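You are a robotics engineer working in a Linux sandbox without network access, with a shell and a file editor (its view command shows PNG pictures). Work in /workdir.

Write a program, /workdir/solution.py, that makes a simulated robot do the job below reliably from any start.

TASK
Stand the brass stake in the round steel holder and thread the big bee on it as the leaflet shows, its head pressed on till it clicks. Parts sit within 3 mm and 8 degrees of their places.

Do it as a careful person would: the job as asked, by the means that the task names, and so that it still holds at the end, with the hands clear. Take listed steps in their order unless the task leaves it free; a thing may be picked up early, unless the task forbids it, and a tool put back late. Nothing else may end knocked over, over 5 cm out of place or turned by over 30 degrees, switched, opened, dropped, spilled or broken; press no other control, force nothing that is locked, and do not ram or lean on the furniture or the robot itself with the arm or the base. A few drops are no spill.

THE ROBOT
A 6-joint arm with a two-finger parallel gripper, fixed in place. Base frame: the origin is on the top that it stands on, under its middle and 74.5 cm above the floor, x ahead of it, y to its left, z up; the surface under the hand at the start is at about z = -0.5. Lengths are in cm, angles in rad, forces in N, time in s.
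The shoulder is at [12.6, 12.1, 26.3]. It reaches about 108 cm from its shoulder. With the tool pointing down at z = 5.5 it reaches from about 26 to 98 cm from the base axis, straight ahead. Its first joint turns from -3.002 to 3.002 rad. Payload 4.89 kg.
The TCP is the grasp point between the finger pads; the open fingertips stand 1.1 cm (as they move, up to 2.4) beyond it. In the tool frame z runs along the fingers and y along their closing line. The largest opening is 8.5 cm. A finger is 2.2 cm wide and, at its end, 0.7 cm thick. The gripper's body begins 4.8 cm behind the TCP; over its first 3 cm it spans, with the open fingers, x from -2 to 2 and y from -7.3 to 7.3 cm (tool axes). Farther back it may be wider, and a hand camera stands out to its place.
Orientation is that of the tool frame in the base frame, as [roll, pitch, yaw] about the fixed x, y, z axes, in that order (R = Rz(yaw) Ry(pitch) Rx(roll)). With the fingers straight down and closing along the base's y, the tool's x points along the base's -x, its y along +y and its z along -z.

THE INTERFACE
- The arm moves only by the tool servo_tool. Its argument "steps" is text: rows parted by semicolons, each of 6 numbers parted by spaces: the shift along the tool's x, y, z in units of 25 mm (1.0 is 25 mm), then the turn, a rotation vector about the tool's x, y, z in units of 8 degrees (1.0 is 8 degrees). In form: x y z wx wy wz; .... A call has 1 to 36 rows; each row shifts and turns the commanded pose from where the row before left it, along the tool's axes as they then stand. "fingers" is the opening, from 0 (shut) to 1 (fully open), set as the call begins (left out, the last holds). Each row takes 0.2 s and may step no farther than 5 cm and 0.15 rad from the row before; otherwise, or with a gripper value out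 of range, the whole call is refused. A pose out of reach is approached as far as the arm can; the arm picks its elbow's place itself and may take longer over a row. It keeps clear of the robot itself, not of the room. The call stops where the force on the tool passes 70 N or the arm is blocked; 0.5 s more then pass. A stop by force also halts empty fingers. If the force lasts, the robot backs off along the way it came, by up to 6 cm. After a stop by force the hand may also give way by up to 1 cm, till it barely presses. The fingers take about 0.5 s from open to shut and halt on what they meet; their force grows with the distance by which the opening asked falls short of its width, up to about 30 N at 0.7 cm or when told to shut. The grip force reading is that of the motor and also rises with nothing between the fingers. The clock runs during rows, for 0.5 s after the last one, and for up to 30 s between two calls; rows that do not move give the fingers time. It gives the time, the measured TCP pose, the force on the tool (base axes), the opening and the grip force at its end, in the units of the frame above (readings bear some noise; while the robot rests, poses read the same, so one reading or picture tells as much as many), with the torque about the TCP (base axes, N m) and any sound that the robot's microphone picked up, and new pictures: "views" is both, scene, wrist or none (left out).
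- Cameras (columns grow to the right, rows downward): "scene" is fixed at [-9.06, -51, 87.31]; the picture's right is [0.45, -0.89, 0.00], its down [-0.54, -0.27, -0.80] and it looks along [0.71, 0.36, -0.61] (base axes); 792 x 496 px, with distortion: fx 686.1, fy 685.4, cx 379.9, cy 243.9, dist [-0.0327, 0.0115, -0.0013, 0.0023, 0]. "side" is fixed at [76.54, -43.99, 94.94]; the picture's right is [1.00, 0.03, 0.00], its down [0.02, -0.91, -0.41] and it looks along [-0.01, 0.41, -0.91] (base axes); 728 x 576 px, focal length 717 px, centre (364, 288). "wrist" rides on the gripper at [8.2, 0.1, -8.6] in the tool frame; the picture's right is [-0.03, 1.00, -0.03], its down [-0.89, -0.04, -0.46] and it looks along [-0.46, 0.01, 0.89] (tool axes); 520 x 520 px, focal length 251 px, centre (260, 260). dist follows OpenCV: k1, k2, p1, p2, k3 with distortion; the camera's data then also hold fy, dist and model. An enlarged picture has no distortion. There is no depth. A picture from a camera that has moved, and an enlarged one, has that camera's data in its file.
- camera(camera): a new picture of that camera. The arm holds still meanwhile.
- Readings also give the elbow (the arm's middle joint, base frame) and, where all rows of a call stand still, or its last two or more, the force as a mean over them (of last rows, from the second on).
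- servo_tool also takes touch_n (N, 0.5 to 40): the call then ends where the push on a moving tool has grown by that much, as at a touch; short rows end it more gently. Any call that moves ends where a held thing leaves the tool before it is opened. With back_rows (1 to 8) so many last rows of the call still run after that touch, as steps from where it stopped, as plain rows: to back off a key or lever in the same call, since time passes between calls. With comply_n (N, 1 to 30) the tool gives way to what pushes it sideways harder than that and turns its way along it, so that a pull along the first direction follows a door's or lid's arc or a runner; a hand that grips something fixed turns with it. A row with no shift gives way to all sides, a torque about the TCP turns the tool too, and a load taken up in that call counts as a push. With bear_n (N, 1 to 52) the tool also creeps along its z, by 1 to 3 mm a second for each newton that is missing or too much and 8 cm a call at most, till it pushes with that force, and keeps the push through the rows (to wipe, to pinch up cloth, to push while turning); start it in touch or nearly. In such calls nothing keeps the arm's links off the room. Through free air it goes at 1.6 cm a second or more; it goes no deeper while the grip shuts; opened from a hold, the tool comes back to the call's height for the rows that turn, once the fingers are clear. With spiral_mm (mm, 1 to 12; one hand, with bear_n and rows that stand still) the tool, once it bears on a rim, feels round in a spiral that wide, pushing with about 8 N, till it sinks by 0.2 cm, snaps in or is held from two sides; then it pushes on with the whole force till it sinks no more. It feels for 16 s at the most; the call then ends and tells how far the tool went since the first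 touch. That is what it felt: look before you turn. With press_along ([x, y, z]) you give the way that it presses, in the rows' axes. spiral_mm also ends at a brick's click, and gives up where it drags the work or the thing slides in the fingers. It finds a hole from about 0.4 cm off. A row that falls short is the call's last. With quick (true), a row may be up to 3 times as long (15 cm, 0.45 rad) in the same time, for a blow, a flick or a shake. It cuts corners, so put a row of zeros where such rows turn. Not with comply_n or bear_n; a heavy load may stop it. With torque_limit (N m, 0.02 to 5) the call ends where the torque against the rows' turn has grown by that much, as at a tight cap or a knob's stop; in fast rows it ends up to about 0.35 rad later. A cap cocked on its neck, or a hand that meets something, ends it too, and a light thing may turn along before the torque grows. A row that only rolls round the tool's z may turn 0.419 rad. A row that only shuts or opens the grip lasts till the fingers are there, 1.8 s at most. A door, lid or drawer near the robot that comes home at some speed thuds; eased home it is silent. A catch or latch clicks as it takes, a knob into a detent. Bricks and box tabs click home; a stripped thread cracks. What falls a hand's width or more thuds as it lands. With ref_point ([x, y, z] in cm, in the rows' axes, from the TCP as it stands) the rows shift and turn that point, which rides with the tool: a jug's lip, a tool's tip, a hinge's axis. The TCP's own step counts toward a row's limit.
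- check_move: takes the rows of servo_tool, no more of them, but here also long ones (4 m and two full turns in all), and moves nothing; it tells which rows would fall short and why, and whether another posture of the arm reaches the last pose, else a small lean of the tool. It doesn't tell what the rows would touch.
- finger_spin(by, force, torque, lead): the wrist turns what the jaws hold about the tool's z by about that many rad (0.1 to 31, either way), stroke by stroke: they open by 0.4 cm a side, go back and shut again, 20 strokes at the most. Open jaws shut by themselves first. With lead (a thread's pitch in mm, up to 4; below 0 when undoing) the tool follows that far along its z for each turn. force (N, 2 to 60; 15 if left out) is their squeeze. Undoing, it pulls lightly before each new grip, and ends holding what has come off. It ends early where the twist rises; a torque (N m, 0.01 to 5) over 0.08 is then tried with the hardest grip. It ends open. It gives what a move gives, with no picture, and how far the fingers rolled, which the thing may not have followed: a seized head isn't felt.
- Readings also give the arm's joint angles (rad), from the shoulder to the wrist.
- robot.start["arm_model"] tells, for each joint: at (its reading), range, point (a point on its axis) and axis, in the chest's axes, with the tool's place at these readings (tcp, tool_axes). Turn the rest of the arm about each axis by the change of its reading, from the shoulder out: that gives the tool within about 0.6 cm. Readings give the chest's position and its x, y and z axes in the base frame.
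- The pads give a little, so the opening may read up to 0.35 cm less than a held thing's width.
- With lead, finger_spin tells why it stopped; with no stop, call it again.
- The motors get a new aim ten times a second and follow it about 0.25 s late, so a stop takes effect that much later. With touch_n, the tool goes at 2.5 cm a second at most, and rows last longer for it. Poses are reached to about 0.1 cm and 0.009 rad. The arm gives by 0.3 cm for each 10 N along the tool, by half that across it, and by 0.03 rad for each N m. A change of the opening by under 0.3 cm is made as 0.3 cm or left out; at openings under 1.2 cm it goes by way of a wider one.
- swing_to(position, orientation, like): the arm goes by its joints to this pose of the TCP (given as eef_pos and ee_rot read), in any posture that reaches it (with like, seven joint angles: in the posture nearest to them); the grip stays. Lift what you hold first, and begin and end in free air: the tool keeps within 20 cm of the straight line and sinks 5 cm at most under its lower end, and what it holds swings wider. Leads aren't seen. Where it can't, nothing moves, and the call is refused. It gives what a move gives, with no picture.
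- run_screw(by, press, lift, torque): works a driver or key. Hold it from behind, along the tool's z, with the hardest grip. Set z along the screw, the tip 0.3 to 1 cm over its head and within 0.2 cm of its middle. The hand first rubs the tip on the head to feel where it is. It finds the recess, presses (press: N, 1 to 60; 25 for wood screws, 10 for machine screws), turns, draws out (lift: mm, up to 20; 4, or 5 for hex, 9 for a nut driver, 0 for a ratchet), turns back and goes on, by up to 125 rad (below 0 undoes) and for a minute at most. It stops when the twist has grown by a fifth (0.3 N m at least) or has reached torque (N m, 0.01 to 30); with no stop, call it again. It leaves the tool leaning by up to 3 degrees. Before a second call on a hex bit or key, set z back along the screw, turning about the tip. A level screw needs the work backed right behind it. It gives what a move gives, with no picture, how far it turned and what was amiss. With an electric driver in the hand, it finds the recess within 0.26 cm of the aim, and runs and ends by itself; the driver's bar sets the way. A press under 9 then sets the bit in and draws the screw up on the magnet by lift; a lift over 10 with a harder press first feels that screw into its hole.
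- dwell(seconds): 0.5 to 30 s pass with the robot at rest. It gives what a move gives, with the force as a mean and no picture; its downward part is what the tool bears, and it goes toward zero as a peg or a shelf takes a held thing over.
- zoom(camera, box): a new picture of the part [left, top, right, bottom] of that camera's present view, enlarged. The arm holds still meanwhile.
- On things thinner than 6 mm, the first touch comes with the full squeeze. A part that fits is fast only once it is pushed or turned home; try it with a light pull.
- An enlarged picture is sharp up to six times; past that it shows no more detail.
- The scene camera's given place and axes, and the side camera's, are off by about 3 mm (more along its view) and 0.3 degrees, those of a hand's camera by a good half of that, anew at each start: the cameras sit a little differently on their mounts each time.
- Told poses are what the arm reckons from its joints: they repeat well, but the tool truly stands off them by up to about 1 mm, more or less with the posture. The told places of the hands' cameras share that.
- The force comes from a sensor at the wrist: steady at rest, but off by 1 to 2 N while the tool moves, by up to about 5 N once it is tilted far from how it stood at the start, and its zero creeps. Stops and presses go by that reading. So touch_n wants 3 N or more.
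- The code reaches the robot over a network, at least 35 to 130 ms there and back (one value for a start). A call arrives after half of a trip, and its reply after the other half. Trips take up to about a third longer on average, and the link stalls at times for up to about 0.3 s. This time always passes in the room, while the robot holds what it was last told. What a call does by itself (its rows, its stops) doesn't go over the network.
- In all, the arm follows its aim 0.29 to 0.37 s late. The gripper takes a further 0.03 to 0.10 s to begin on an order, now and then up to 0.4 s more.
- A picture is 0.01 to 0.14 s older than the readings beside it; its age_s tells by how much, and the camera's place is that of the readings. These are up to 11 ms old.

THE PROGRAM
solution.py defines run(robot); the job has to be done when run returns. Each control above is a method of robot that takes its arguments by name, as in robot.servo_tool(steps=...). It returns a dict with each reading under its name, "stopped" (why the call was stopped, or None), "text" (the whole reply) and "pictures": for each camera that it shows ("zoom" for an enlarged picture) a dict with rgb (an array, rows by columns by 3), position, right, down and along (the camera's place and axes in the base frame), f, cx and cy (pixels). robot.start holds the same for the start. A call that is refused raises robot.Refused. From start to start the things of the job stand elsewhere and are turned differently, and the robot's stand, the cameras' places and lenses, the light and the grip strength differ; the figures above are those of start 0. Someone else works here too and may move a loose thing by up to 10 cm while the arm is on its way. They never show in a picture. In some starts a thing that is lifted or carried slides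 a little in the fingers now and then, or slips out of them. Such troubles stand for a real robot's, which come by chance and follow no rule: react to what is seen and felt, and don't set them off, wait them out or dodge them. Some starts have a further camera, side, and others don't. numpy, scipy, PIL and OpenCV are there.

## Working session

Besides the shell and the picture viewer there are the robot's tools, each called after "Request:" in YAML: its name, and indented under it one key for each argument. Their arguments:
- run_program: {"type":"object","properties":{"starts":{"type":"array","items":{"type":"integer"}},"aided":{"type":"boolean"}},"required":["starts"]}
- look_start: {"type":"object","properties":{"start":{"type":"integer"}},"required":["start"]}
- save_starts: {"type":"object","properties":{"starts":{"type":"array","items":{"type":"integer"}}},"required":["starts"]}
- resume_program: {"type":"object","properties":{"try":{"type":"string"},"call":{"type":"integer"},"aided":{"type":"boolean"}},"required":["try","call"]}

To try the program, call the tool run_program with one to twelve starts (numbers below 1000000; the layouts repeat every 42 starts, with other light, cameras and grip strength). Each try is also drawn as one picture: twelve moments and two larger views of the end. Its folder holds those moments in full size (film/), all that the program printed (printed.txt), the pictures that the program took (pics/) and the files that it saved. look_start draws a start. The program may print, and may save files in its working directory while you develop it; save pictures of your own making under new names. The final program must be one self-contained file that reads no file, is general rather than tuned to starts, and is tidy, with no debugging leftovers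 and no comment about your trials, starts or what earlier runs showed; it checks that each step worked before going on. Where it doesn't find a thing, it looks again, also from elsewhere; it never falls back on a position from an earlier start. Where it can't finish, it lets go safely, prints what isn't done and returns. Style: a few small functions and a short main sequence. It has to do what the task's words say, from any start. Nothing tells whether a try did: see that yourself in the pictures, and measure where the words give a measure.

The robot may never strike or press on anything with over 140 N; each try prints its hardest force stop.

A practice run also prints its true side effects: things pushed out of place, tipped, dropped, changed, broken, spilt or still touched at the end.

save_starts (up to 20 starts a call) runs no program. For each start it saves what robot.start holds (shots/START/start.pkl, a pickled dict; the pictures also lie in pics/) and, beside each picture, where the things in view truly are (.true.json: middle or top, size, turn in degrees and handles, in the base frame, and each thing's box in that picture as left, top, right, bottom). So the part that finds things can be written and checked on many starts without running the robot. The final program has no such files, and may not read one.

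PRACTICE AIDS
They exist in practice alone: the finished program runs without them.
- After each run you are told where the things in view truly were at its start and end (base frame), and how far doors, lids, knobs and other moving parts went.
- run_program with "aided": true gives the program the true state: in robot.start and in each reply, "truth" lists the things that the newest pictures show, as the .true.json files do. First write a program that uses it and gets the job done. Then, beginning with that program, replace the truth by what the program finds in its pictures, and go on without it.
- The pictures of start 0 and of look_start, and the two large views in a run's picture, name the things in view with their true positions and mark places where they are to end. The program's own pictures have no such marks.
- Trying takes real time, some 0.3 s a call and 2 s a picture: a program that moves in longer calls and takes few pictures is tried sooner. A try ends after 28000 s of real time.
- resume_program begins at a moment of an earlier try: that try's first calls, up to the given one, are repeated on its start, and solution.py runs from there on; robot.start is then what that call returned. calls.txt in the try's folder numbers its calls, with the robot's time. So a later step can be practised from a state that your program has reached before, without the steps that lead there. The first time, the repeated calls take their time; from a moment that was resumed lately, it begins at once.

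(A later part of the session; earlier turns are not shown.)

View /workdir/my/m_side_0.png

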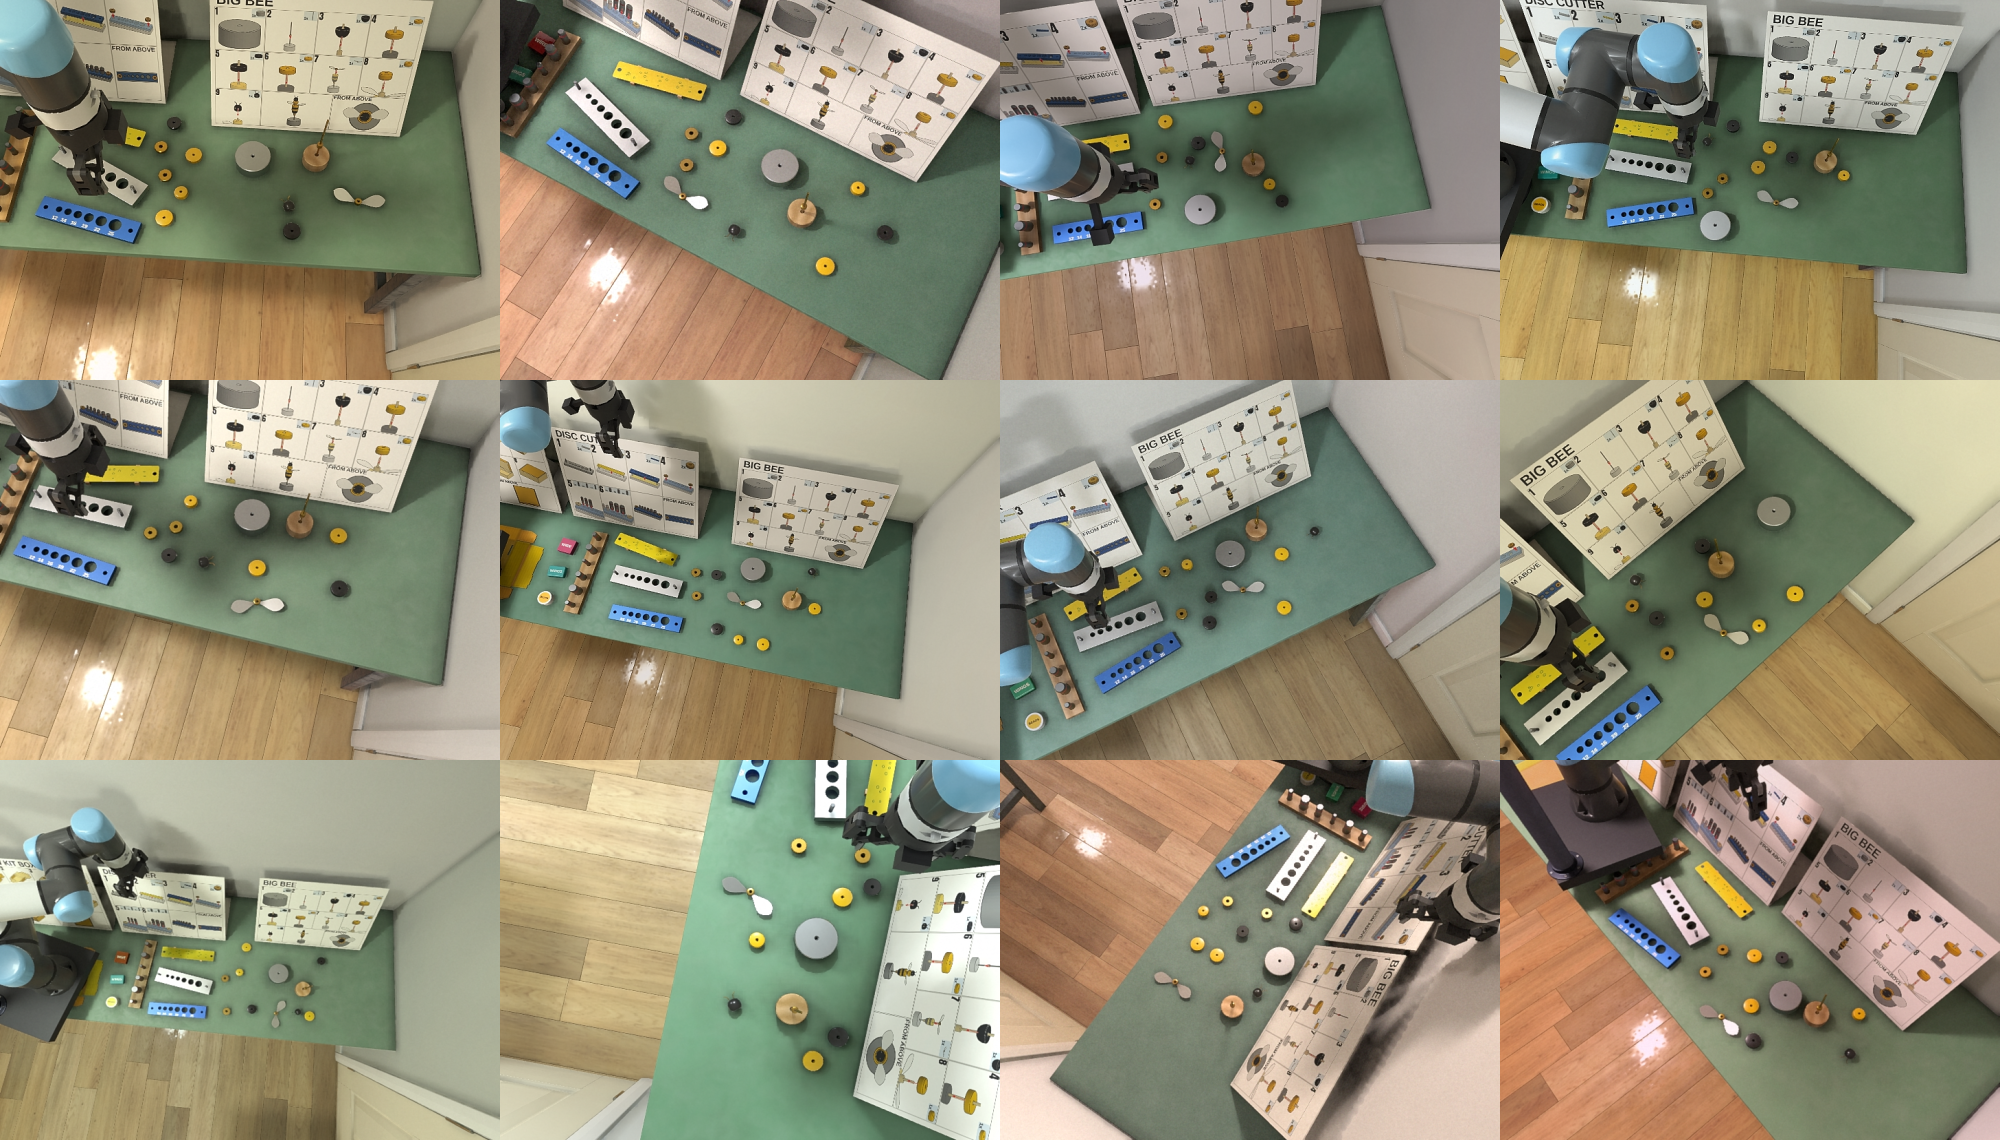

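View /workdir/my/m_scene_0.png

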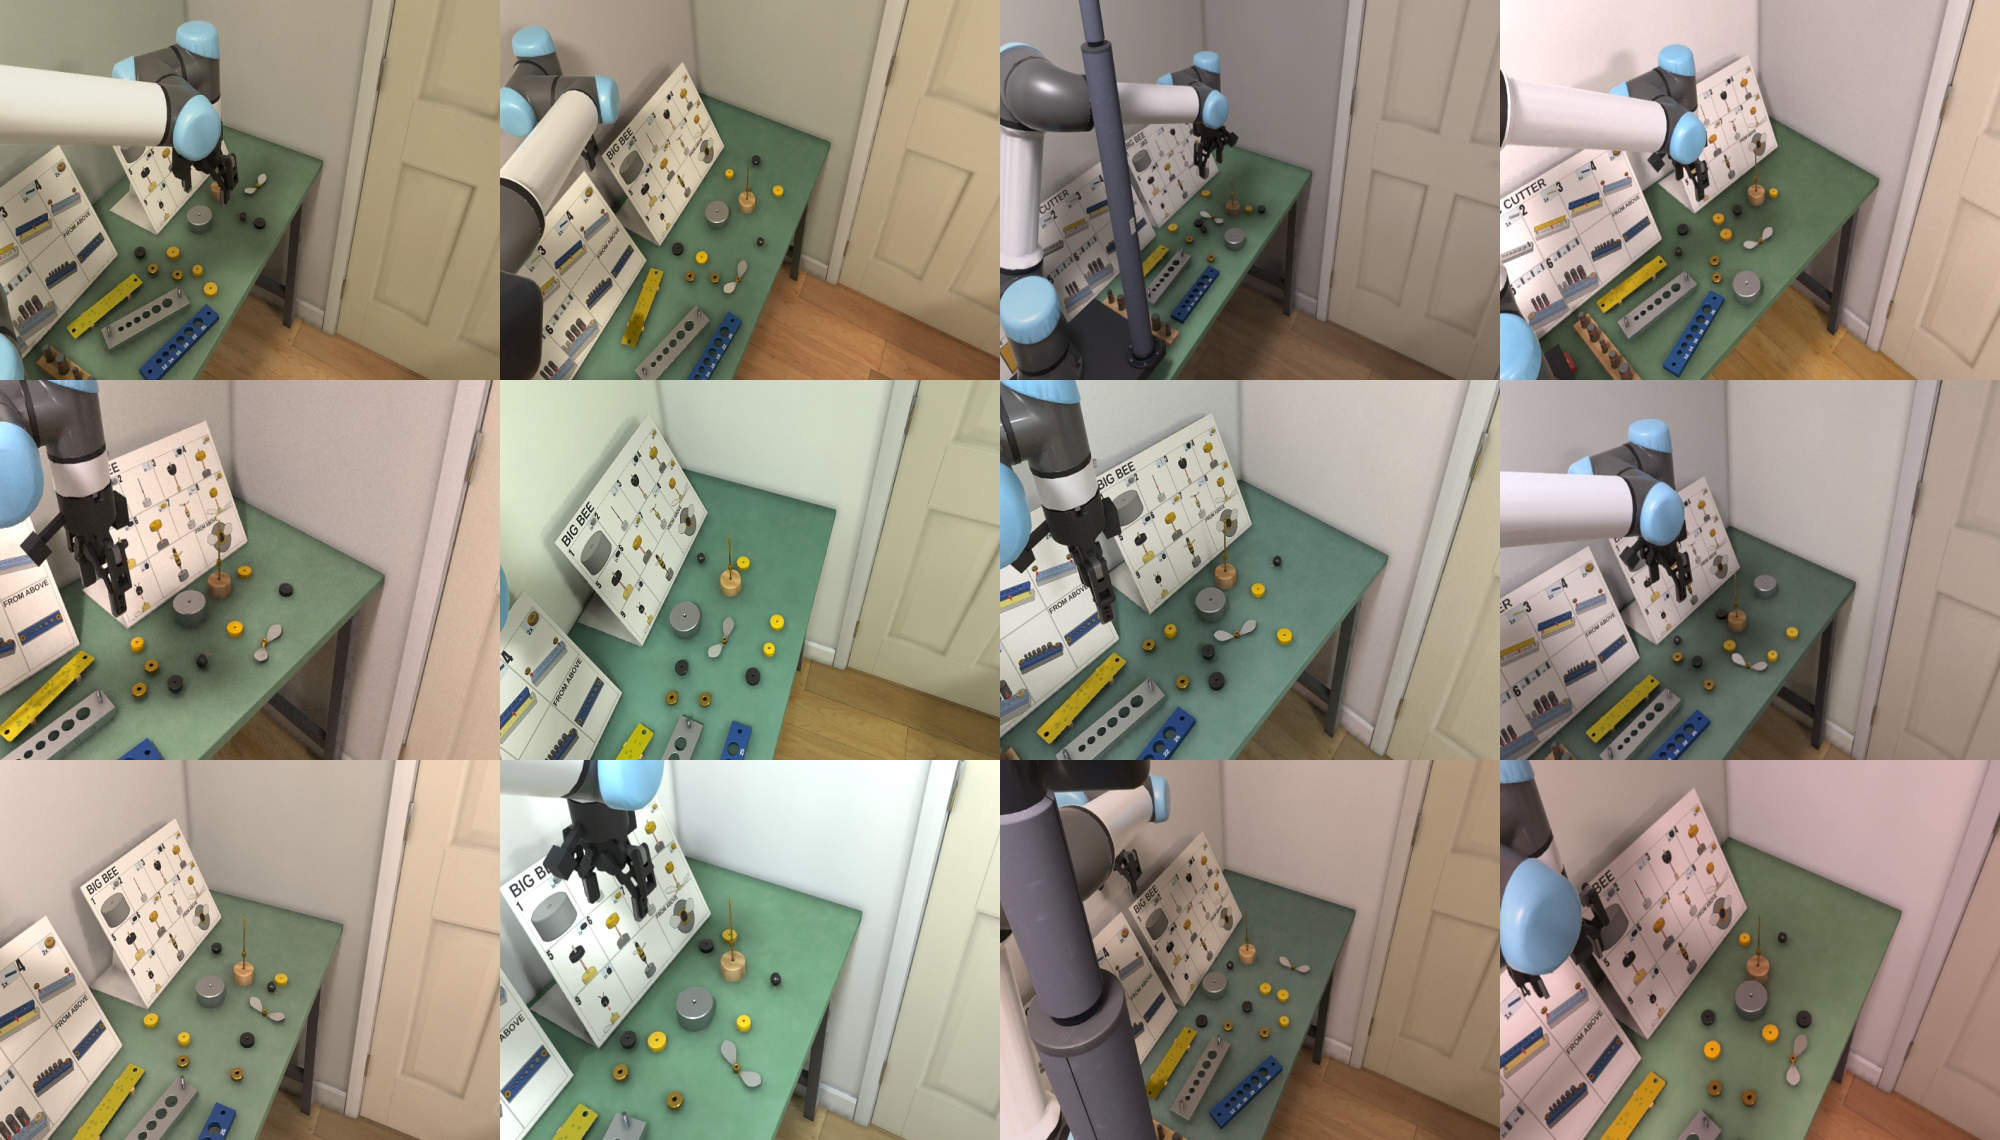

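```bash
cd /workdir; cat > solution.py <<'E'
import numpy as np, cv2
def proj(p,P):
    d=np.array(P)-p['position']; z=d@p['along']
    return p['cx']+p['f']*(d@p['right'])/z, p['cy']+p['f']*(d@p['down'])/z
def run(robot):
    s=robot.start
    print(s['truth'])
    p=s['pictures']['side']
    r=robot.zoom(camera='side',box=[300,0,470,110])
    print(r['text'], {k:v for k,v in r['pictures']['zoom'].items() if k!='rgb'}, r['pictures']['zoom']['rgb'].shape)
    robot.zoom(camera='side',box=[460,0,630,110])
    robot.zoom(camera='side',box=[300,70,470,205])
    robot.zoom(camera='side',box=[450,70,620,205])
    tr=s['truth']
    tr=tr['things'] if isinstance(tr,dict) and 'things' in tr else tr
    if isinstance(tr,dict): tr=tr['side']
    if isinstance(tr,dict): tr=tr['things']
    for t in tr:
        if any(k in t['name'] for k in('bead','head','wings','stake','holder','nut')):
            u,v=proj(p,t['centre'])
            r=robot.zoom(camera='side',box=[int(u-50),int(v-50),int(u+50),int(v+50)])
            print(t['name'],r['pictures']['zoom']['rgb'].shape,r['pictures']['zoom']['f'])
E
cat > /tmp/a.py <<'E'
import pickle,json,glob,numpy as np,cv2,os
for s in sorted(map(int,os.listdir('shots'))):
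    T={}
    for f in glob.glob(f'shots/{s}/pics/*.true.json'):
        for t in json.load(open(f))['things']:
            T[(t['name'],tuple(t['centre']))]=t
    d=pickle.load(open(f'shots/{s}/start.pkl','rb'))
    o=[]
    for n in ['holder','brass','head','wings','tail','barrel','flat','bee leaf']:
        o.append(n[:4]+':'+' '.join('%d/%d'%(np.hypot(*t['centre'][:2]),np.degrees(np.arctan2(t['centre'][1],t['centre'][0]))) for t in T.values() if n in t['name']))
    h=[t for t in T.values() if 'head' in t['name']]
    print(s,'side' in d['pictures'],' '.join(o),[ (t['tilt'],t['foot_top_z']) for t in h], max(t['tilt'] for t in T.values() if 'bead' in t['name'] or 'wing' in t['name']))
E
python3 /tmp/a.py
```

```text
0 True hold:75/4 bras:89/4 head:83/-3 wing:98/-1 tail:59/14 barr:60/-2 flat:63/6 84/-7 58/-8 bee : [(90, [-0.5, 1.9])] 0
1 True hold:74/-4 bras:82/-10 head:72/-17 wing:59/-16 tail:98/-7 barr:90/-3 flat:91/-14 61/3 60/-4 bee :84/9 [(90, [-0.6, 2.2])] 0
2 True hold:71/-91 bras:86/-84 head:71/-81 wing:78/-80 tail:91/-91 barr:89/-88 flat:91/-75 74/-77 69/-70 bee : [(90, [-0.4, 2.0])] 0
3 True hold:60/0 bras:87/16 head:58/24 wing:75/8 tail:79/17 barr:92/13 flat:70/15 65/26 73/20 bee : [(90, [-0.2, 2.2])] 0
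4 True hold:82/9 bras:93/9 head:74/1 wing:87/-3 tail:66/0 barr:68/12 flat:85/2 103/1 101/8 bee : [(90, [-0.4, 2.0])] 0
5 True hold:89/7 bras:101/2 head:108/7 wing:87/1 tail:78/6 barr:87/-6 flat:95/-6 81/-5 108/1 bee : [(90, [-0.7, 1.7])] 0
6 True hold:80/21 bras:90/22 head:103/17 wing:79/14 tail:70/15 barr:70/24 flat:92/16 67/10 86/8 bee : [(90, [-0.9, 1.5])] 0
7 True hold:106/11 bras:88/11 head:75/20 wing:78/4 tail:70/13 barr:84/1 flat:95/1 90/15 80/10 bee : [(90, [-0.4, 2.0])] 0
8 True hold:85/19 bras:94/15 head:93/10 wing:86/9 tail:102/22 barr:70/20 flat:98/10 76/9 73/28 bee : [(90, [-0.8, 2.0])] 0
9 True hold:70/5 bras:84/3 head:85/-4 wing:65/-6 tail:60/13 barr:72/-3 flat:93/6 88/8 62/8 bee :82/20 [(90, [-0.4, 2.0])] 0
10 True hold:67/2 bras:82/-2 head:76/1 wing:84/-13 tail:63/-7 barr:64/-18 flat:71/-9 55/4 72/-14 bee :83/11 [(90, [-0.3, 2.1])] 0
11 True hold:74/-70 bras:82/-69 head:93/-71 wing:68/-82 tail:67/-64 barr:90/-64 flat:70/-76 77/-79 61/-67 bee : [(90, [-0.2, 2.2])] 0
12 True hold:82/-8 bras:90/-11 head:77/2 wing:104/-8 tail:64/4 barr:97/-3 flat:86/-17 87/-1 67/-3 bee : [(0, [0.0, 3.4])] 0
13 True hold:90/-12 bras:92/-2 head:62/-11 wing:62/3 tail:75/-8 barr:73/-3 flat:81/-6 88/4 83/-3 bee : [(90, [-0.6, 1.8])] 0
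14 True hold:86/-7 bras:95/-6 head:109/-3 wing:98/-15 tail:78/-5 barr:97/-1 flat:71/-18 79/1 70/-9 bee : [(90, [-0.7, 1.7])] 0
15 True hold:85/11 bras:95/10 head:89/5 wing:69/20 tail:71/6 barr:98/2 flat:99/8 73/10 87/1 bee : [(90, [-0.7, 1.7])] 0
16 True hold:71/83 bras:81/82 head:72/91 wing:90/78 tail:59/77 barr:92/87 flat:83/88 61/85 70/70 bee : [(90, [-0.6, 2.3])] 0
17 True hold:74/5 bras:85/0 head:61/14 wing:60/-5 tail:62/5 barr:74/-4 flat:67/0 88/9 66/16 bee :82/22 [(90, [-1.2, 1.7])] 0
18 True hold:67/-12 bras:87/-1 head:60/6 wing:82/-7 tail:92/-6 barr:65/3 flat:90/-16 98/0 71/0 bee : [(90, [-0.8, 2.0])] 0
19 True hold:68/3 bras:79/7 head:97/-1 wing:59/0 tail:86/-2 barr:80/-2 flat:70/-4 94/7 58/13 bee : [(90, [-0.3, 2.1])] 0
20 True hold:86/-9 bras:79/0 head:84/-2 wing:73/-12 tail:69/0 barr:95/-2 flat:99/-10 87/1 62/4 bee : [(90, [-0.1, 2.3])] 0
21 True hold:96/-72 bras:72/-72 head:82/-66 wing:59/-79 tail:68/-64 barr:54/-62 flat:63/-71 74/-63 54/-72 bee : [(90, [-0.9, 1.5])] 0
22 True hold:79/73 bras:90/83 head:66/81 wing:82/87 tail:64/68 barr:72/85 flat:65/89 98/79 73/91 bee : [(90, [-0.2, 2.6])] 0
23 True hold:84/-5 bras:99/-4 head:89/-12 wing:77/-17 tail:102/-14 barr:78/4 flat:83/-11 92/-6 77/-3 bee : [(90, [-0.9, 1.5])] 0
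24 True hold:77/19 bras:84/18 head:73/12 wing:68/6 tail:59/5 barr:67/19 flat:64/25 74/7 62/12 bee : [(90, [-0.8, 1.6])] 0
25 True hold:88/-87 bras:93/-78 head:82/-80 wing:80/-86 tail:70/-65 barr:70/-80 flat:90/-81 77/-77 97/-84 bee : [(90, [0.0, 2.4])] 0
26 True hold:78/-1 bras:91/-2 head:81/-11 wing:91/-10 tail:76/-9 barr:77/7 flat:101/2 70/3 64/-9 bee : [(90, [0.0, 2.4])] 0
27 True hold:95/-72 bras:72/-76 head:83/-68 wing:58/-72 tail:53/-62 barr:57/-53 flat:64/-75 71/-63 70/-86 bee : [(90, [-1.0, 1.4])] 0
28 True hold:75/-7 bras:94/0 head:89/-14 wing:68/2 tail:61/-15 barr:78/-1 flat:100/-3 88/-10 83/1 bee : [(90, [0.0, 2.4])] 0
29 True hold:72/-66 bras:83/-69 head:63/-61 wing:95/-75 tail:67/-74 barr:94/-69 flat:62/-83 80/-76 62/-68 bee : [(90, [-0.5, 2.4])] 0
30 True hold:77/21 bras:92/14 head:79/6 wing:75/15 tail:65/15 barr:84/24 flat:66/25 83/8 59/27 bee : [(90, [-0.4, 2.0])] 0
31 True hold:67/-74 bras:68/-84 head:73/-78 wing:86/-77 tail:75/-70 barr:63/-68 flat:51/-90 55/-71 60/-86 bee : [(90, [-0.9, 1.5])] 0
32 True hold:78/90 bras:87/91 head:91/76 wing:79/76 tail:69/84 barr:68/98 flat:87/85 97/91 86/81 bee : [(90, [0.0, 2.4])] 0
33 True hold:67/15 bras:83/14 head:76/0 wing:56/-3 tail:62/4 barr:59/24 flat:58/16 73/3 92/13 bee : [(90, [-1.0, 1.9])] 0
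34 True hold:91/-81 bras:78/-73 head:79/-78 wing:63/-83 tail:71/-78 barr:74/-68 flat:58/-58 82/-66 66/-68 bee : [(90, [-0.3, 2.1])] 0
35 True hold:71/-74 bras:83/-76 head:72/-85 wing:101/-76 tail:91/-71 barr:60/-89 flat:78/-83 64/-81 92/-82 bee : [(90, [-0.3, 2.5])] 0
36 True hold:80/-75 bras:91/-72 head:89/-82 wing:97/-78 tail:72/-82 barr:70/-75 flat:96/-74 79/-84 78/-67 bee : [(90, [-0.2, 2.6])] 0
37 True hold:73/4 bras:84/0 head:65/-9 wing:55/-14 tail:93/4 barr:70/-8 flat:58/-6 85/4 58/10 bee : [(90, [-0.8, 1.6])] 0
38 True hold:76/90 bras:95/90 head:84/76 wing:83/84 tail:76/75 barr:83/91 flat:71/80 93/84 67/94 bee : [(90, [-0.1, 2.3])] 0
39 True hold:69/14 bras:91/15 head:89/5 wing:82/10 tail:74/22 barr:59/3 flat:82/16 73/4 97/9 bee : [(90, [-0.5, 1.9])] 0
40 True hold:72/10 bras:86/10 head:63/0 wing:73/1 tail:72/-3 barr:87/5 flat:81/-5 95/5 56/17 bee : [(90, [-0.6, 1.8])] 0
41 True hold:101/-9 bras:89/-7 head:79/-18 wing:66/-4 tail:90/-3 barr:79/-10 flat:79/-2 65/-20 71/-13 bee : [(90, [-0.9, 1.5])] 0
42 True hold:75/4 bras:89/4 head:83/-3 wing:98/-1 tail:59/14 barr:60/-2 flat:63/6 84/-7 58/-8 bee : [(90, [-0.9, 1.5])] 0
43 True hold:74/-4 bras:82/-10 head:72/-17 wing:59/-16 tail:98/-7 barr:90/-3 flat:91/-14 61/3 60/-4 bee : [(90, [-0.8, 2.0])] 0
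44 True hold:71/-91 bras:86/-84 head:71/-81 wing:78/-80 tail:91/-91 barr:89/-88 flat:91/-75 74/-77 69/-70 bee : [(90, [-0.4, 2.0])] 0
45 True hold:60/0 bras:87/16 head:58/24 wing:75/8 tail:79/17 barr:92/13 flat:70/15 65/26 73/20 bee : [(90, [-0.7, 1.7])] 0
46 True hold:76/6 bras:87/6 head:69/-2 wing:83/-6 tail:62/-3 barr:63/9 flat:80/-1 98/-1 96/6 bee : [(90, [-0.4, 2.0])] 0
47 True hold:80/9 bras:91/2 head:98/8 wing:77/2 tail:68/8 barr:78/-6 flat:85/-6 71/-5 98/1 bee : [(90, [0.0, 2.4])] 0
84 True hold:75/4 bras:89/4 head:83/-3 wing:98/-1 tail:59/14 barr:60/-2 flat:63/6 84/-7 58/-8 bee : [(90, [-0.1, 2.3])] 0
85 True hold:74/-4 bras:82/-10 head:72/-17 wing:59/-16 tail:98/-7 barr:90/-3 flat:91/-14 61/3 60/-4 bee : [(90, [-0.9, 1.9])] 0
1000 True hold:85/-78 bras:73/-69 head:74/-74 wing:58/-78 tail:66/-74 barr:70/-63 flat:55/-52 78/-61 62/-63 bee :79/-49 [(90, [-0.5, 1.9])] 0
1001 True hold:71/-74 bras:83/-76 head:72/-85 wing:101/-76 tail:91/-71 barr:60/-89 flat:78/-83 64/-81 92/-82 bee : [(90, [-0.5, 2.4])] 0
50000 True hold:86/-9 bras:79/0 head:84/-2 wing:73/-12 tail:69/0 barr:95/-2 flat:99/-10 87/1 62/4 bee : [(90, [-0.5, 1.9])] 0
50001 True hold:100/-75 bras:76/-76 head:86/-70 wing:64/-83 tail:72/-69 barr:58/-68 flat:68/-76 78/-67 58/-77 bee : [(90, [-0.4, 2.0])] 0
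```

Request:
run_program:
  starts: [0]
  aided: true

```text
start 0: the program ran to its end; ended at 2 s after 15 calls; force stops 0; side effects: none; picture: runs/004_start0/film.png
truly, at the start (base frame, cm): round steel holder middle [75.7, 5.4, 1.2], turned -69.0 degrees; brass stake middle [89.5, 6.4, 8.1], turned -31.0 degrees; tapered tail bead middle [57.9, 14.6, 0.5], turned 52.0 degrees; flat bead middle [62.8, 6.7, 0.1], turned 123.0 degrees; flat bead middle [83.9, -11.0, 0.1], turned 144.0 degrees; flat bead middle [57.8, -8.6, 0.1], turned 143.0 degrees; pair of large wings middle [98.0, -3.2, 0.2], turned -11.0 degrees; barrel bead middle [60.8, -2.8, 0.3], turned 103.0 degrees; bee head middle [83.1, -5.0, 0.7], turned -157.0 degrees; guide plate middle [42.3, -9.4, 0.2], turned -15.0 degrees; thumb nut middle [57.1, 1.3, 0.2], turned 98.0 degrees; cutter die middle [43.2, 1.4, 2.0], turned -30.0 degrees; thumb nut middle [55.5, 8.5, 0.2], turned 97.0 degrees; can strip middle [41.4, 13.0, 0.8], turned -15.0 degrees; strip rest middle [41.4, 13.0, 0.1], turned -15.0 degrees; round punch middle [23.7, -3.2, 2.5], turned -2.0 degrees
truly, at the end (base frame, cm): round steel holder middle [75.7, 5.4, 1.2], turned -69.0 degrees; brass stake middle [89.5, 6.4, 8.1], turned -31.0 degrees; tapered tail bead middle [57.9, 14.6, 0.5], turned 52.0 degrees; flat bead middle [62.8, 6.7, 0.1], turned 123.0 degrees; flat bead middle [83.9, -11.0, 0.1], turned 144.0 degrees; flat bead middle [57.8, -8.6, 0.1], turned 143.0 degrees; pair of large wings middle [98.0, -3.2, 0.2], turned -11.0 degrees; barrel bead middle [60.8, -2.8, 0.3], turned 103.0 degrees; bee head middle [83.1, -5.0, 0.7], turned -157.0 degrees; guide plate middle [42.3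, -9.4, 0.2], turned -15.0 degrees; thumb nut middle [57.1, 1.3, 0.2], turned 98.0 degrees; cutter die middle [43.2, 1.4, 2.0], turned -30.0 degrees; thumb nut middle [55.5, 8.5, 0.2], turned 97.0 degrees; can strip middle [41.4, 13.0, 0.8], turned -15.0 degrees; strip rest middle [41.4, 13.0, 0.1], turned -15.0 degrees; round punch middle [23.7, -3.2, 2.5], turned -2.0 degrees
6.1]}, {'name': 'tapered tail bead', 'centre': [57.9, 14.6, 0.5], 'size': [3.2, 3.2, 2.0], 'yaw': 52.0, 'tilt': 0, 'foot_top_z': [-0.5, 1.5]}, {'name': 'flat bead', 'centre': [62.8, 6.7, 0.1], 'size': [3.6, 3.6, 1.1], 'yaw': 123.0, 'tilt': 0, 'foot_top_z': [-0.5, 0.6]}, {'name': 'flat bead', 'centre': [83.9, -11.0, 0.1], 'size': [3.6, 3.6, 1.1], 'yaw': 144.0, 'tilt': 0, 'foot_top_z': [-0.5, 0.6]}, {'name': 'flat bead', 'centre': [57.8, -8.6, 0.1], 'size': [3.6, 3.6, 1.1], 'yaw': 143.0, 'tilt': 0, 'foot_top_z': [-0.5, 0.6]}, {'name': 'pair of large wings', 'centre': [98.0, -3.2, 0.2], 'size': [10.9, 3.0, 1.3], 'yaw': -11.0, 'tilt': 0, 'foot_top_z': [-0.5, 0.8]}, {'name': 'barrel bead', 'centre': [60.8, -2.8, 0.3], 'size': [2.9, 2.9, 1.6], 'yaw': 103.0, 'tilt': 0, 'foot_top_z': [-0.5, 1.1]}, {'name': 'bee head', 'centre': [83.1, -5.0, 0.7], 'size': [2.4, 2.4, 3.4], 'yaw': -157.0, 'tilt': 90, 'foot_top_z': [-0.5, 1.9]}, {'name': 'guide plate', 'centre': [42.3, -9.4, 0.2], 'size': [21.6, 4.6, 1.4], 'yaw': -15.0, 'tilt': 0, 'foot_top_z': [-0.5, 0.9]}, {'name': 'thumb nut', 'centre': [57.1, 1.3, 0.2], 'size': [2.8, 2.8, 1.4], 'yaw': 98.0, 'tilt': 0, 'foot_top_z': [-0.5, 0.9]}, {'name': 'cutter die', 'centre': [43.2, 1.4, 2.0], 'size': [21.6, 5.6, 5.0], 'yaw': -30.0, 'tilt': 0, 'foot_top_z': [-0.5, 4.5]}, {'name': 'thumb nut', 'centre': [55.5, 8.5, 0.2], 'size': [2.8, 2.8, 1.4], 'yaw': 97.0, 'tilt': 0, 'foot_top_z':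 [-0.5, 0.9]}, {'name': 'can strip', 'centre': [41.4, 13.0, 0.8], 'size': [20.6, 4.2, 0.1], 'yaw': -15.0, 'tilt': 0, 'foot_top_z': [0.7, 0.8]}, {'name': 'strip rest', 'centre': [41.4, 13.0, 0.1], 'size': [12.0, 4.8, 1.2], 'yaw': -15.0, 'tilt': 0, 'foot_top_z': [-0.5, 0.7]}, {'name': 'round punch', 'centre': [23.7, -3.2, 2.5], 'size': [2.5, 2.5, 5.0], 'yaw': -2.0, 'tilt': 0, 'foot_top_z': [0.0, 5.0]}]
4.28 times; it has an f, cx and cy of its own {'position': array([ 76.54, -43.99,  94.94]), 'right': array([0.9997, 0.0263, 0.    ]), 'down': array([ 0.024 , -0.9115, -0.4106]), 'along': array([-0.0108,  0.4104, -0.9118]), 'f': 3071.0, 'cx': 274.1, 'cy': 1233.3, 'age_s': 0.056} (576, 728, 3)
round steel holder (576, 728, 3) 4130.7
brass stake (576, 728, 3) 4130.7
tapered tail bead (576, 728, 3) 4130.7
flat bead (576, 728, 3) 4130.7
flat bead (576, 728, 3) 4130.7
flat bead (576, 728, 3) 4130.7
pair of large wings (576, 728, 3) 4130.7
barrel bead (576, 728, 3) 4130.7
bee head (576, 728, 3) 4130.7
thumb nut (576, 728, 3) 4130.7
thumb nut (576, 728, 3) 4130.7
```

```bash
cd /workdir; ls runs/*; ls runs/004_start0/pics; cat runs/004_start0/calls.txt; cat > my/mont.py <<'E'
import sys,cv2,numpy as np
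def mont(ims,n,w,h):
    ims=[cv2.resize(i,(w,h),interpolation=cv2.INTER_AREA) for i in ims]
    while len(ims)%n: ims.append(np.zeros_like(ims[0]))
    return np.vstack([np.hstack(ims[i:i+n]) for i in range(0,len(ims),n)])
if __name__=='__main__':
    out,n,w=sys.argv[1],int(sys.argv[2]),int(sys.argv[3])
    ims=[cv2.imread(f) for f in sys.argv[4:]]
    h=int(ims[0].shape[0]*w/ims[0].shape[1])
    cv2.imwrite(out,mont(ims,n,w,h))
E
cd runs/004_start0/pics; f=$(ls *zoom*.png); python3 /workdir/my/mont.py /workdir/my/a.png 2 728 $(echo "$f"|head -4);  python3 /workdir/my/mont.py /workdir/my/b.png 4 480 $(echo "$f"|tail -n +5)
```

```text
calls.txt
film
film.png
pics
printed.txt
solution.py
000_scene.json
000_scene.png
000_side.json
000_side.png
000_wrist.json
000_wrist.png
001_zoom.json
001_zoom.png
002_zoom.json
002_zoom.png
003_zoom.json
003_zoom.png
004_zoom.json
004_zoom.png
005_zoom.json
005_zoom.png
006_zoom.json
006_zoom.png
007_zoom.json
007_zoom.png
008_zoom.json
008_zoom.png
009_zoom.json
009_zoom.png
010_zoom.json
010_zoom.png
011_zoom.json
011_zoom.png
012_zoom.json
012_zoom.png
013_zoom.json
013_zoom.png
014_zoom.json
014_zoom.png
015_zoom.json
015_zoom.png
1 0.1 s zoom
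2 0.3 s zoom
3 0.4 s zoom
4 0.6 s zoom
5 0.7 s zoom
6 0.8 s zoom
7 1.0 s zoom
8 1.1 s zoom
9 1.2 s zoom
10 1.4 s zoom
11 1.5 s zoom
12 1.7 s zoom
13 1.8 s zoom
14 1.9 s zoom
15 2.1 s zoom
```

View /workdir/my/a.png

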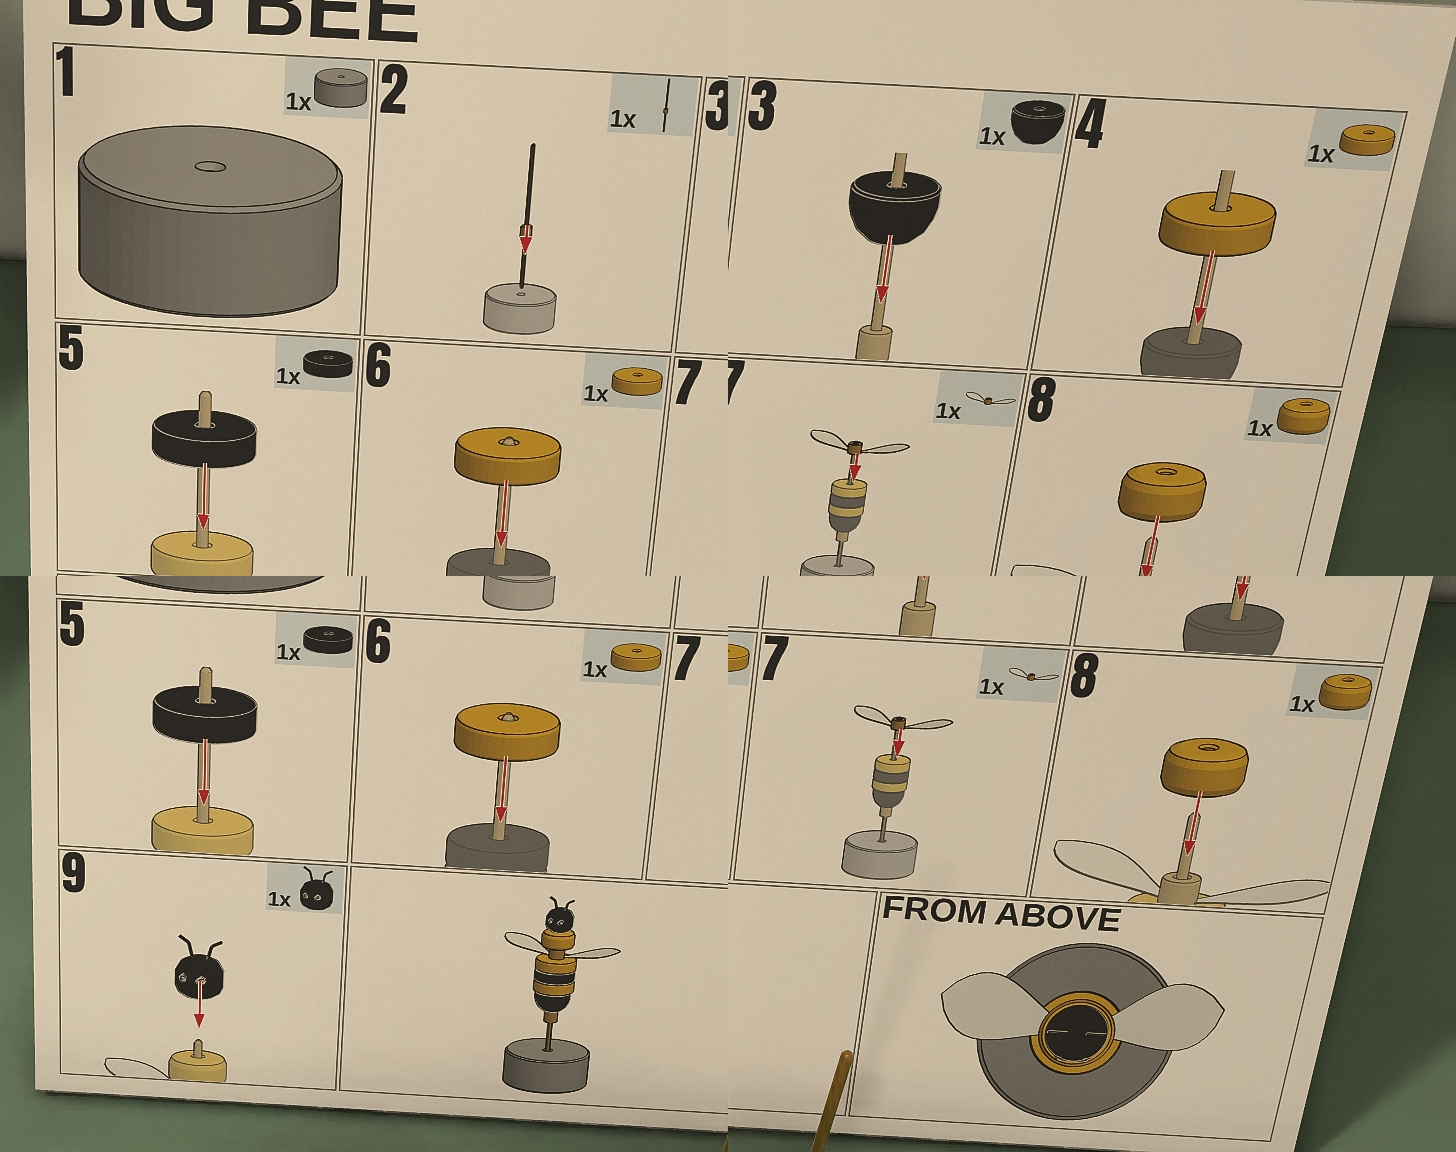

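View /workdir/my/b.png

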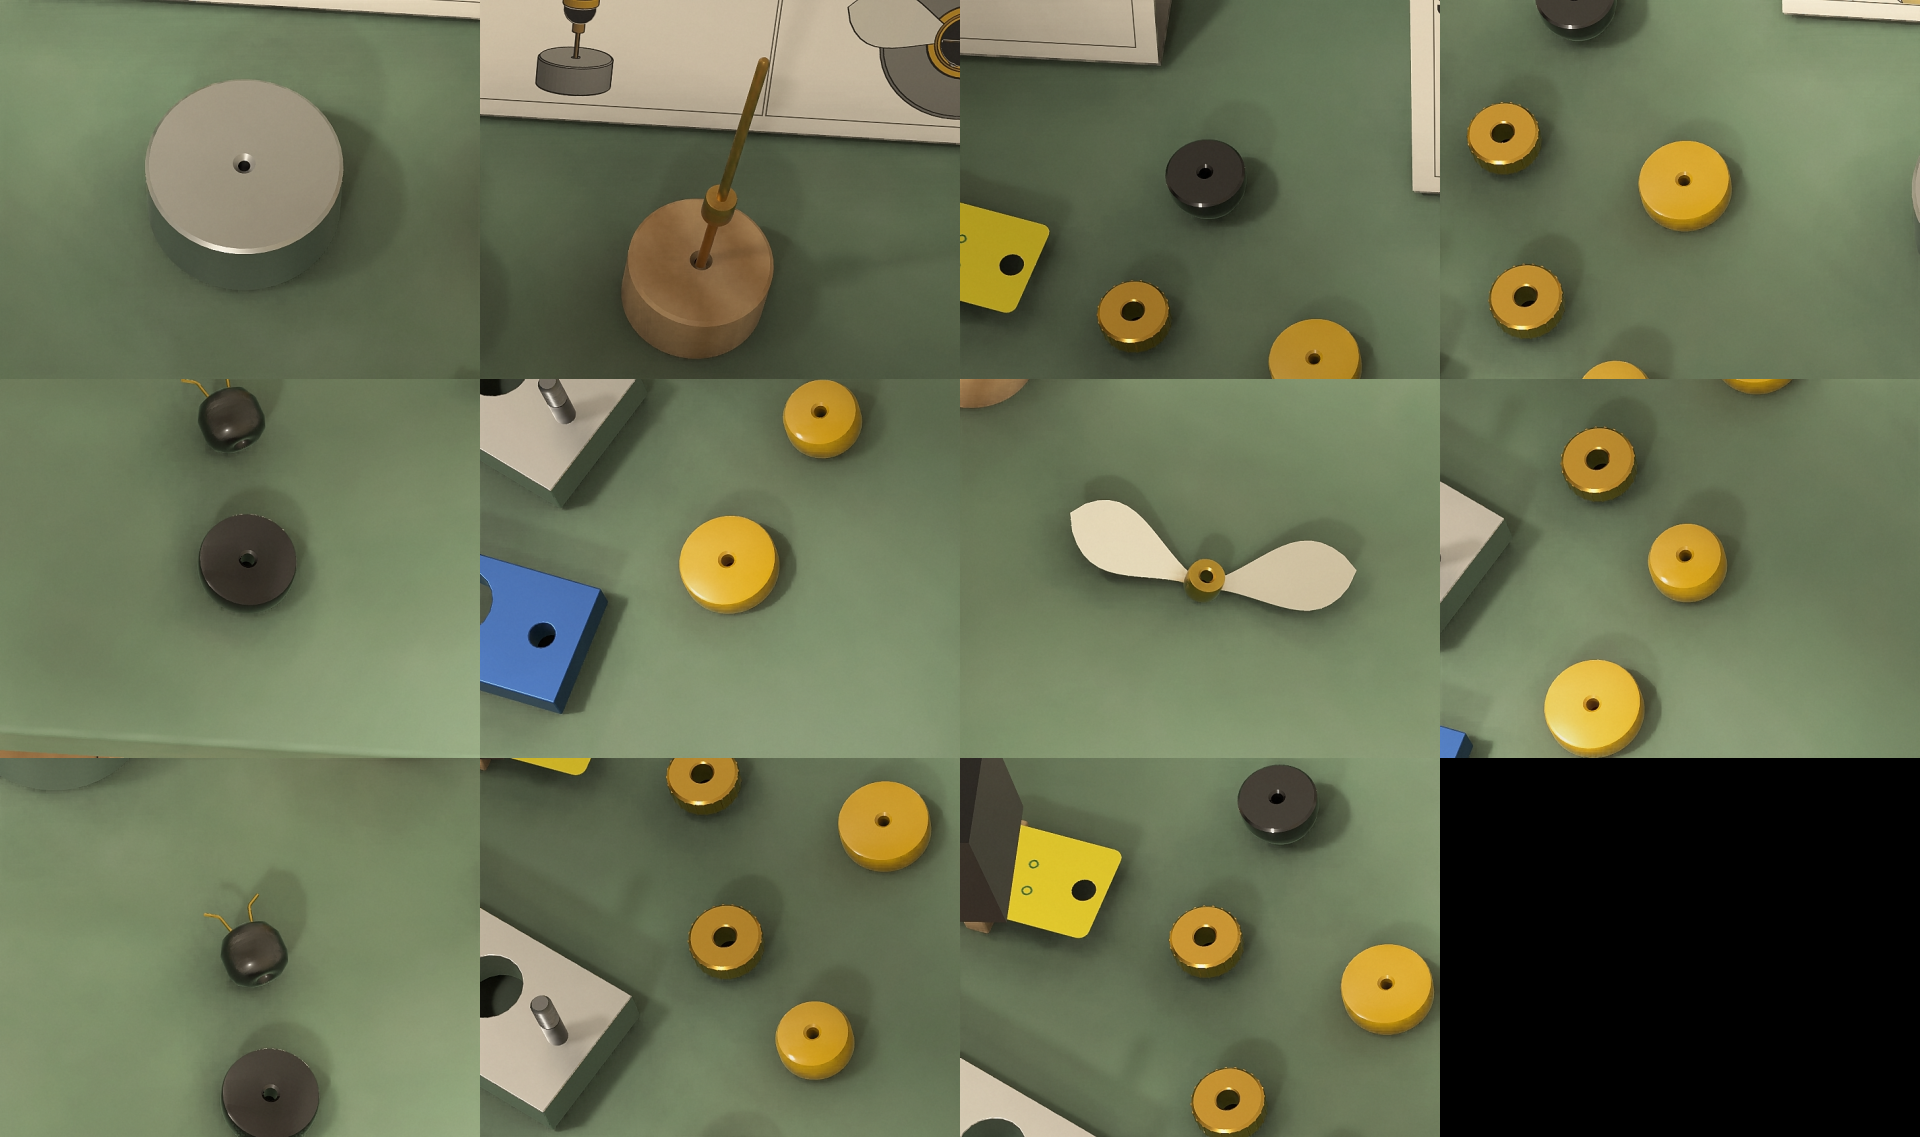

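View /workdir/runs/004_start0/film.png

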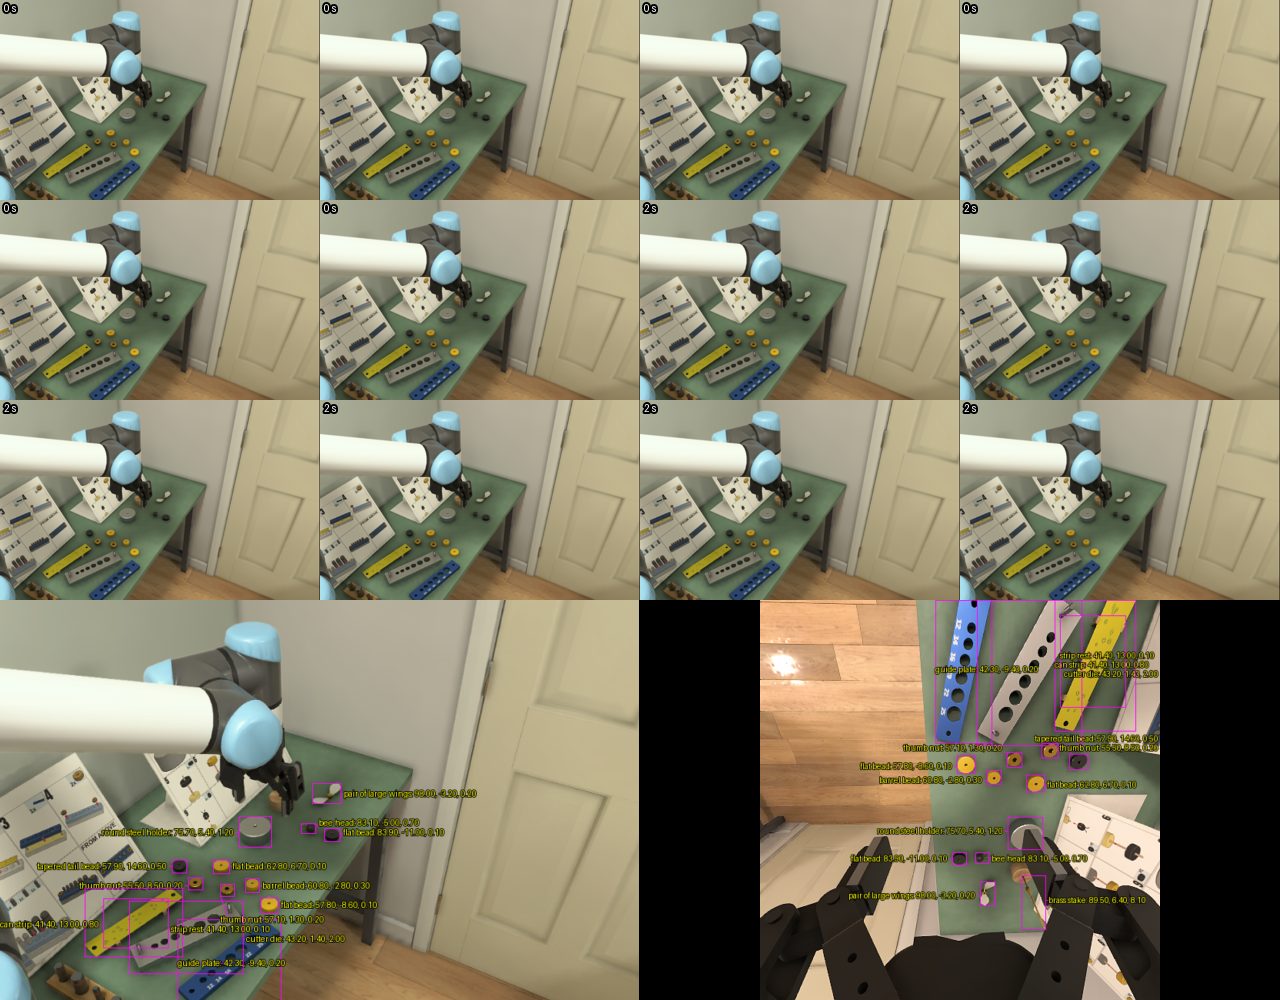

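```bash
cd /workdir; ls runs/004_start0/film; head -c 1500 runs/004_start0/printed.txt; cat runs/004_start0/pics/013_zoom.json
```

```text
00_0s.png
01_0s.png
02_0s.png
03_0s.png
04_0s.png
05_0s.png
06_2s.png
07_2s.png
08_2s.png
09_2s.png
10_2s.png
11_2s.png
[{'name': 'round steel holder', 'centre': [75.7, 5.4, 1.2], 'size': [7.6, 7.6, 3.4], 'yaw': -69.0, 'tilt': 0, 'foot_top_z': [-0.5, 2.9]}, {'name': 'brass stake', 'centre': [89.5, 6.4, 8.1], 'size': [1.2, 1.2, 16.0], 'yaw': -31.0, 'tilt': 3, 'foot_top_z': [0.1, 16.1]}, {'name': 'tapered tail bead', 'centre': [57.9, 14.6, 0.5], 'size': [3.2, 3.2, 2.0], 'yaw': 52.0, 'tilt': 0, 'foot_top_z': [-0.5, 1.5]}, {'name': 'flat bead', 'centre': [62.8, 6.7, 0.1], 'size': [3.6, 3.6, 1.1], 'yaw': 123.0, 'tilt': 0, 'foot_top_z': [-0.5, 0.6]}, {'name': 'flat bead', 'centre': [83.9, -11.0, 0.1], 'size': [3.6, 3.6, 1.1], 'yaw': 144.0, 'tilt': 0, 'foot_top_z': [-0.5, 0.6]}, {'name': 'flat bead', 'centre': [57.8, -8.6, 0.1], 'size': [3.6, 3.6, 1.1], 'yaw': 143.0, 'tilt': 0, 'foot_top_z': [-0.5, 0.6]}, {'name': 'pair of large wings', 'centre': [98.0, -3.2, 0.2], 'size': [10.9, 3.0, 1.3], 'yaw': -11.0, 'tilt': 0, 'foot_top_z': [-0.5, 0.8]}, {'name': 'barrel bead', 'centre': [60.8, -2.8, 0.3], 'size': [2.9, 2.9, 1.6], 'yaw': 103.0, 'tilt': 0, 'foot_top_z': [-0.5, 1.1]}, {'name': 'bee head', 'centre': [83.1, -5.0, 0.7], 'size': [2.4, 2.4, 3.4], 'yaw': -157.0, 'tilt': 90, 'foot_top_z': [-0.5, 1.9]}, {'name': 'guide plate', 'centre': [42.3, -9.4, 0.2], 'size': [21.6, 4.6, 1.4], 'yaw': -15.0, 'tilt': 0, 'foot_top_z': [-0.5, 0.9]}, {'name': 'thumb nut', 'centre': [57.1, 1.3, 0.2], 'size': [2.8, 2.8, 1.4], 'yaw': 98.0, 'tilt': 0, 'foot_top_z': [-0.5, 0.9]}, {'name': 'cutter die', 'centre': [43.2, 1.4, 2.0{"position": [76.54, -43.99, 94.94], "right":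 [0.9997, 0.0263, 0.0], "down": [0.024, -0.9115, -0.4106], "along": [-0.0108, 0.4104, -0.9118], "f": 4130.7, "cx": 58.7, "cy": 155.5, "age_s": 0.044}
```

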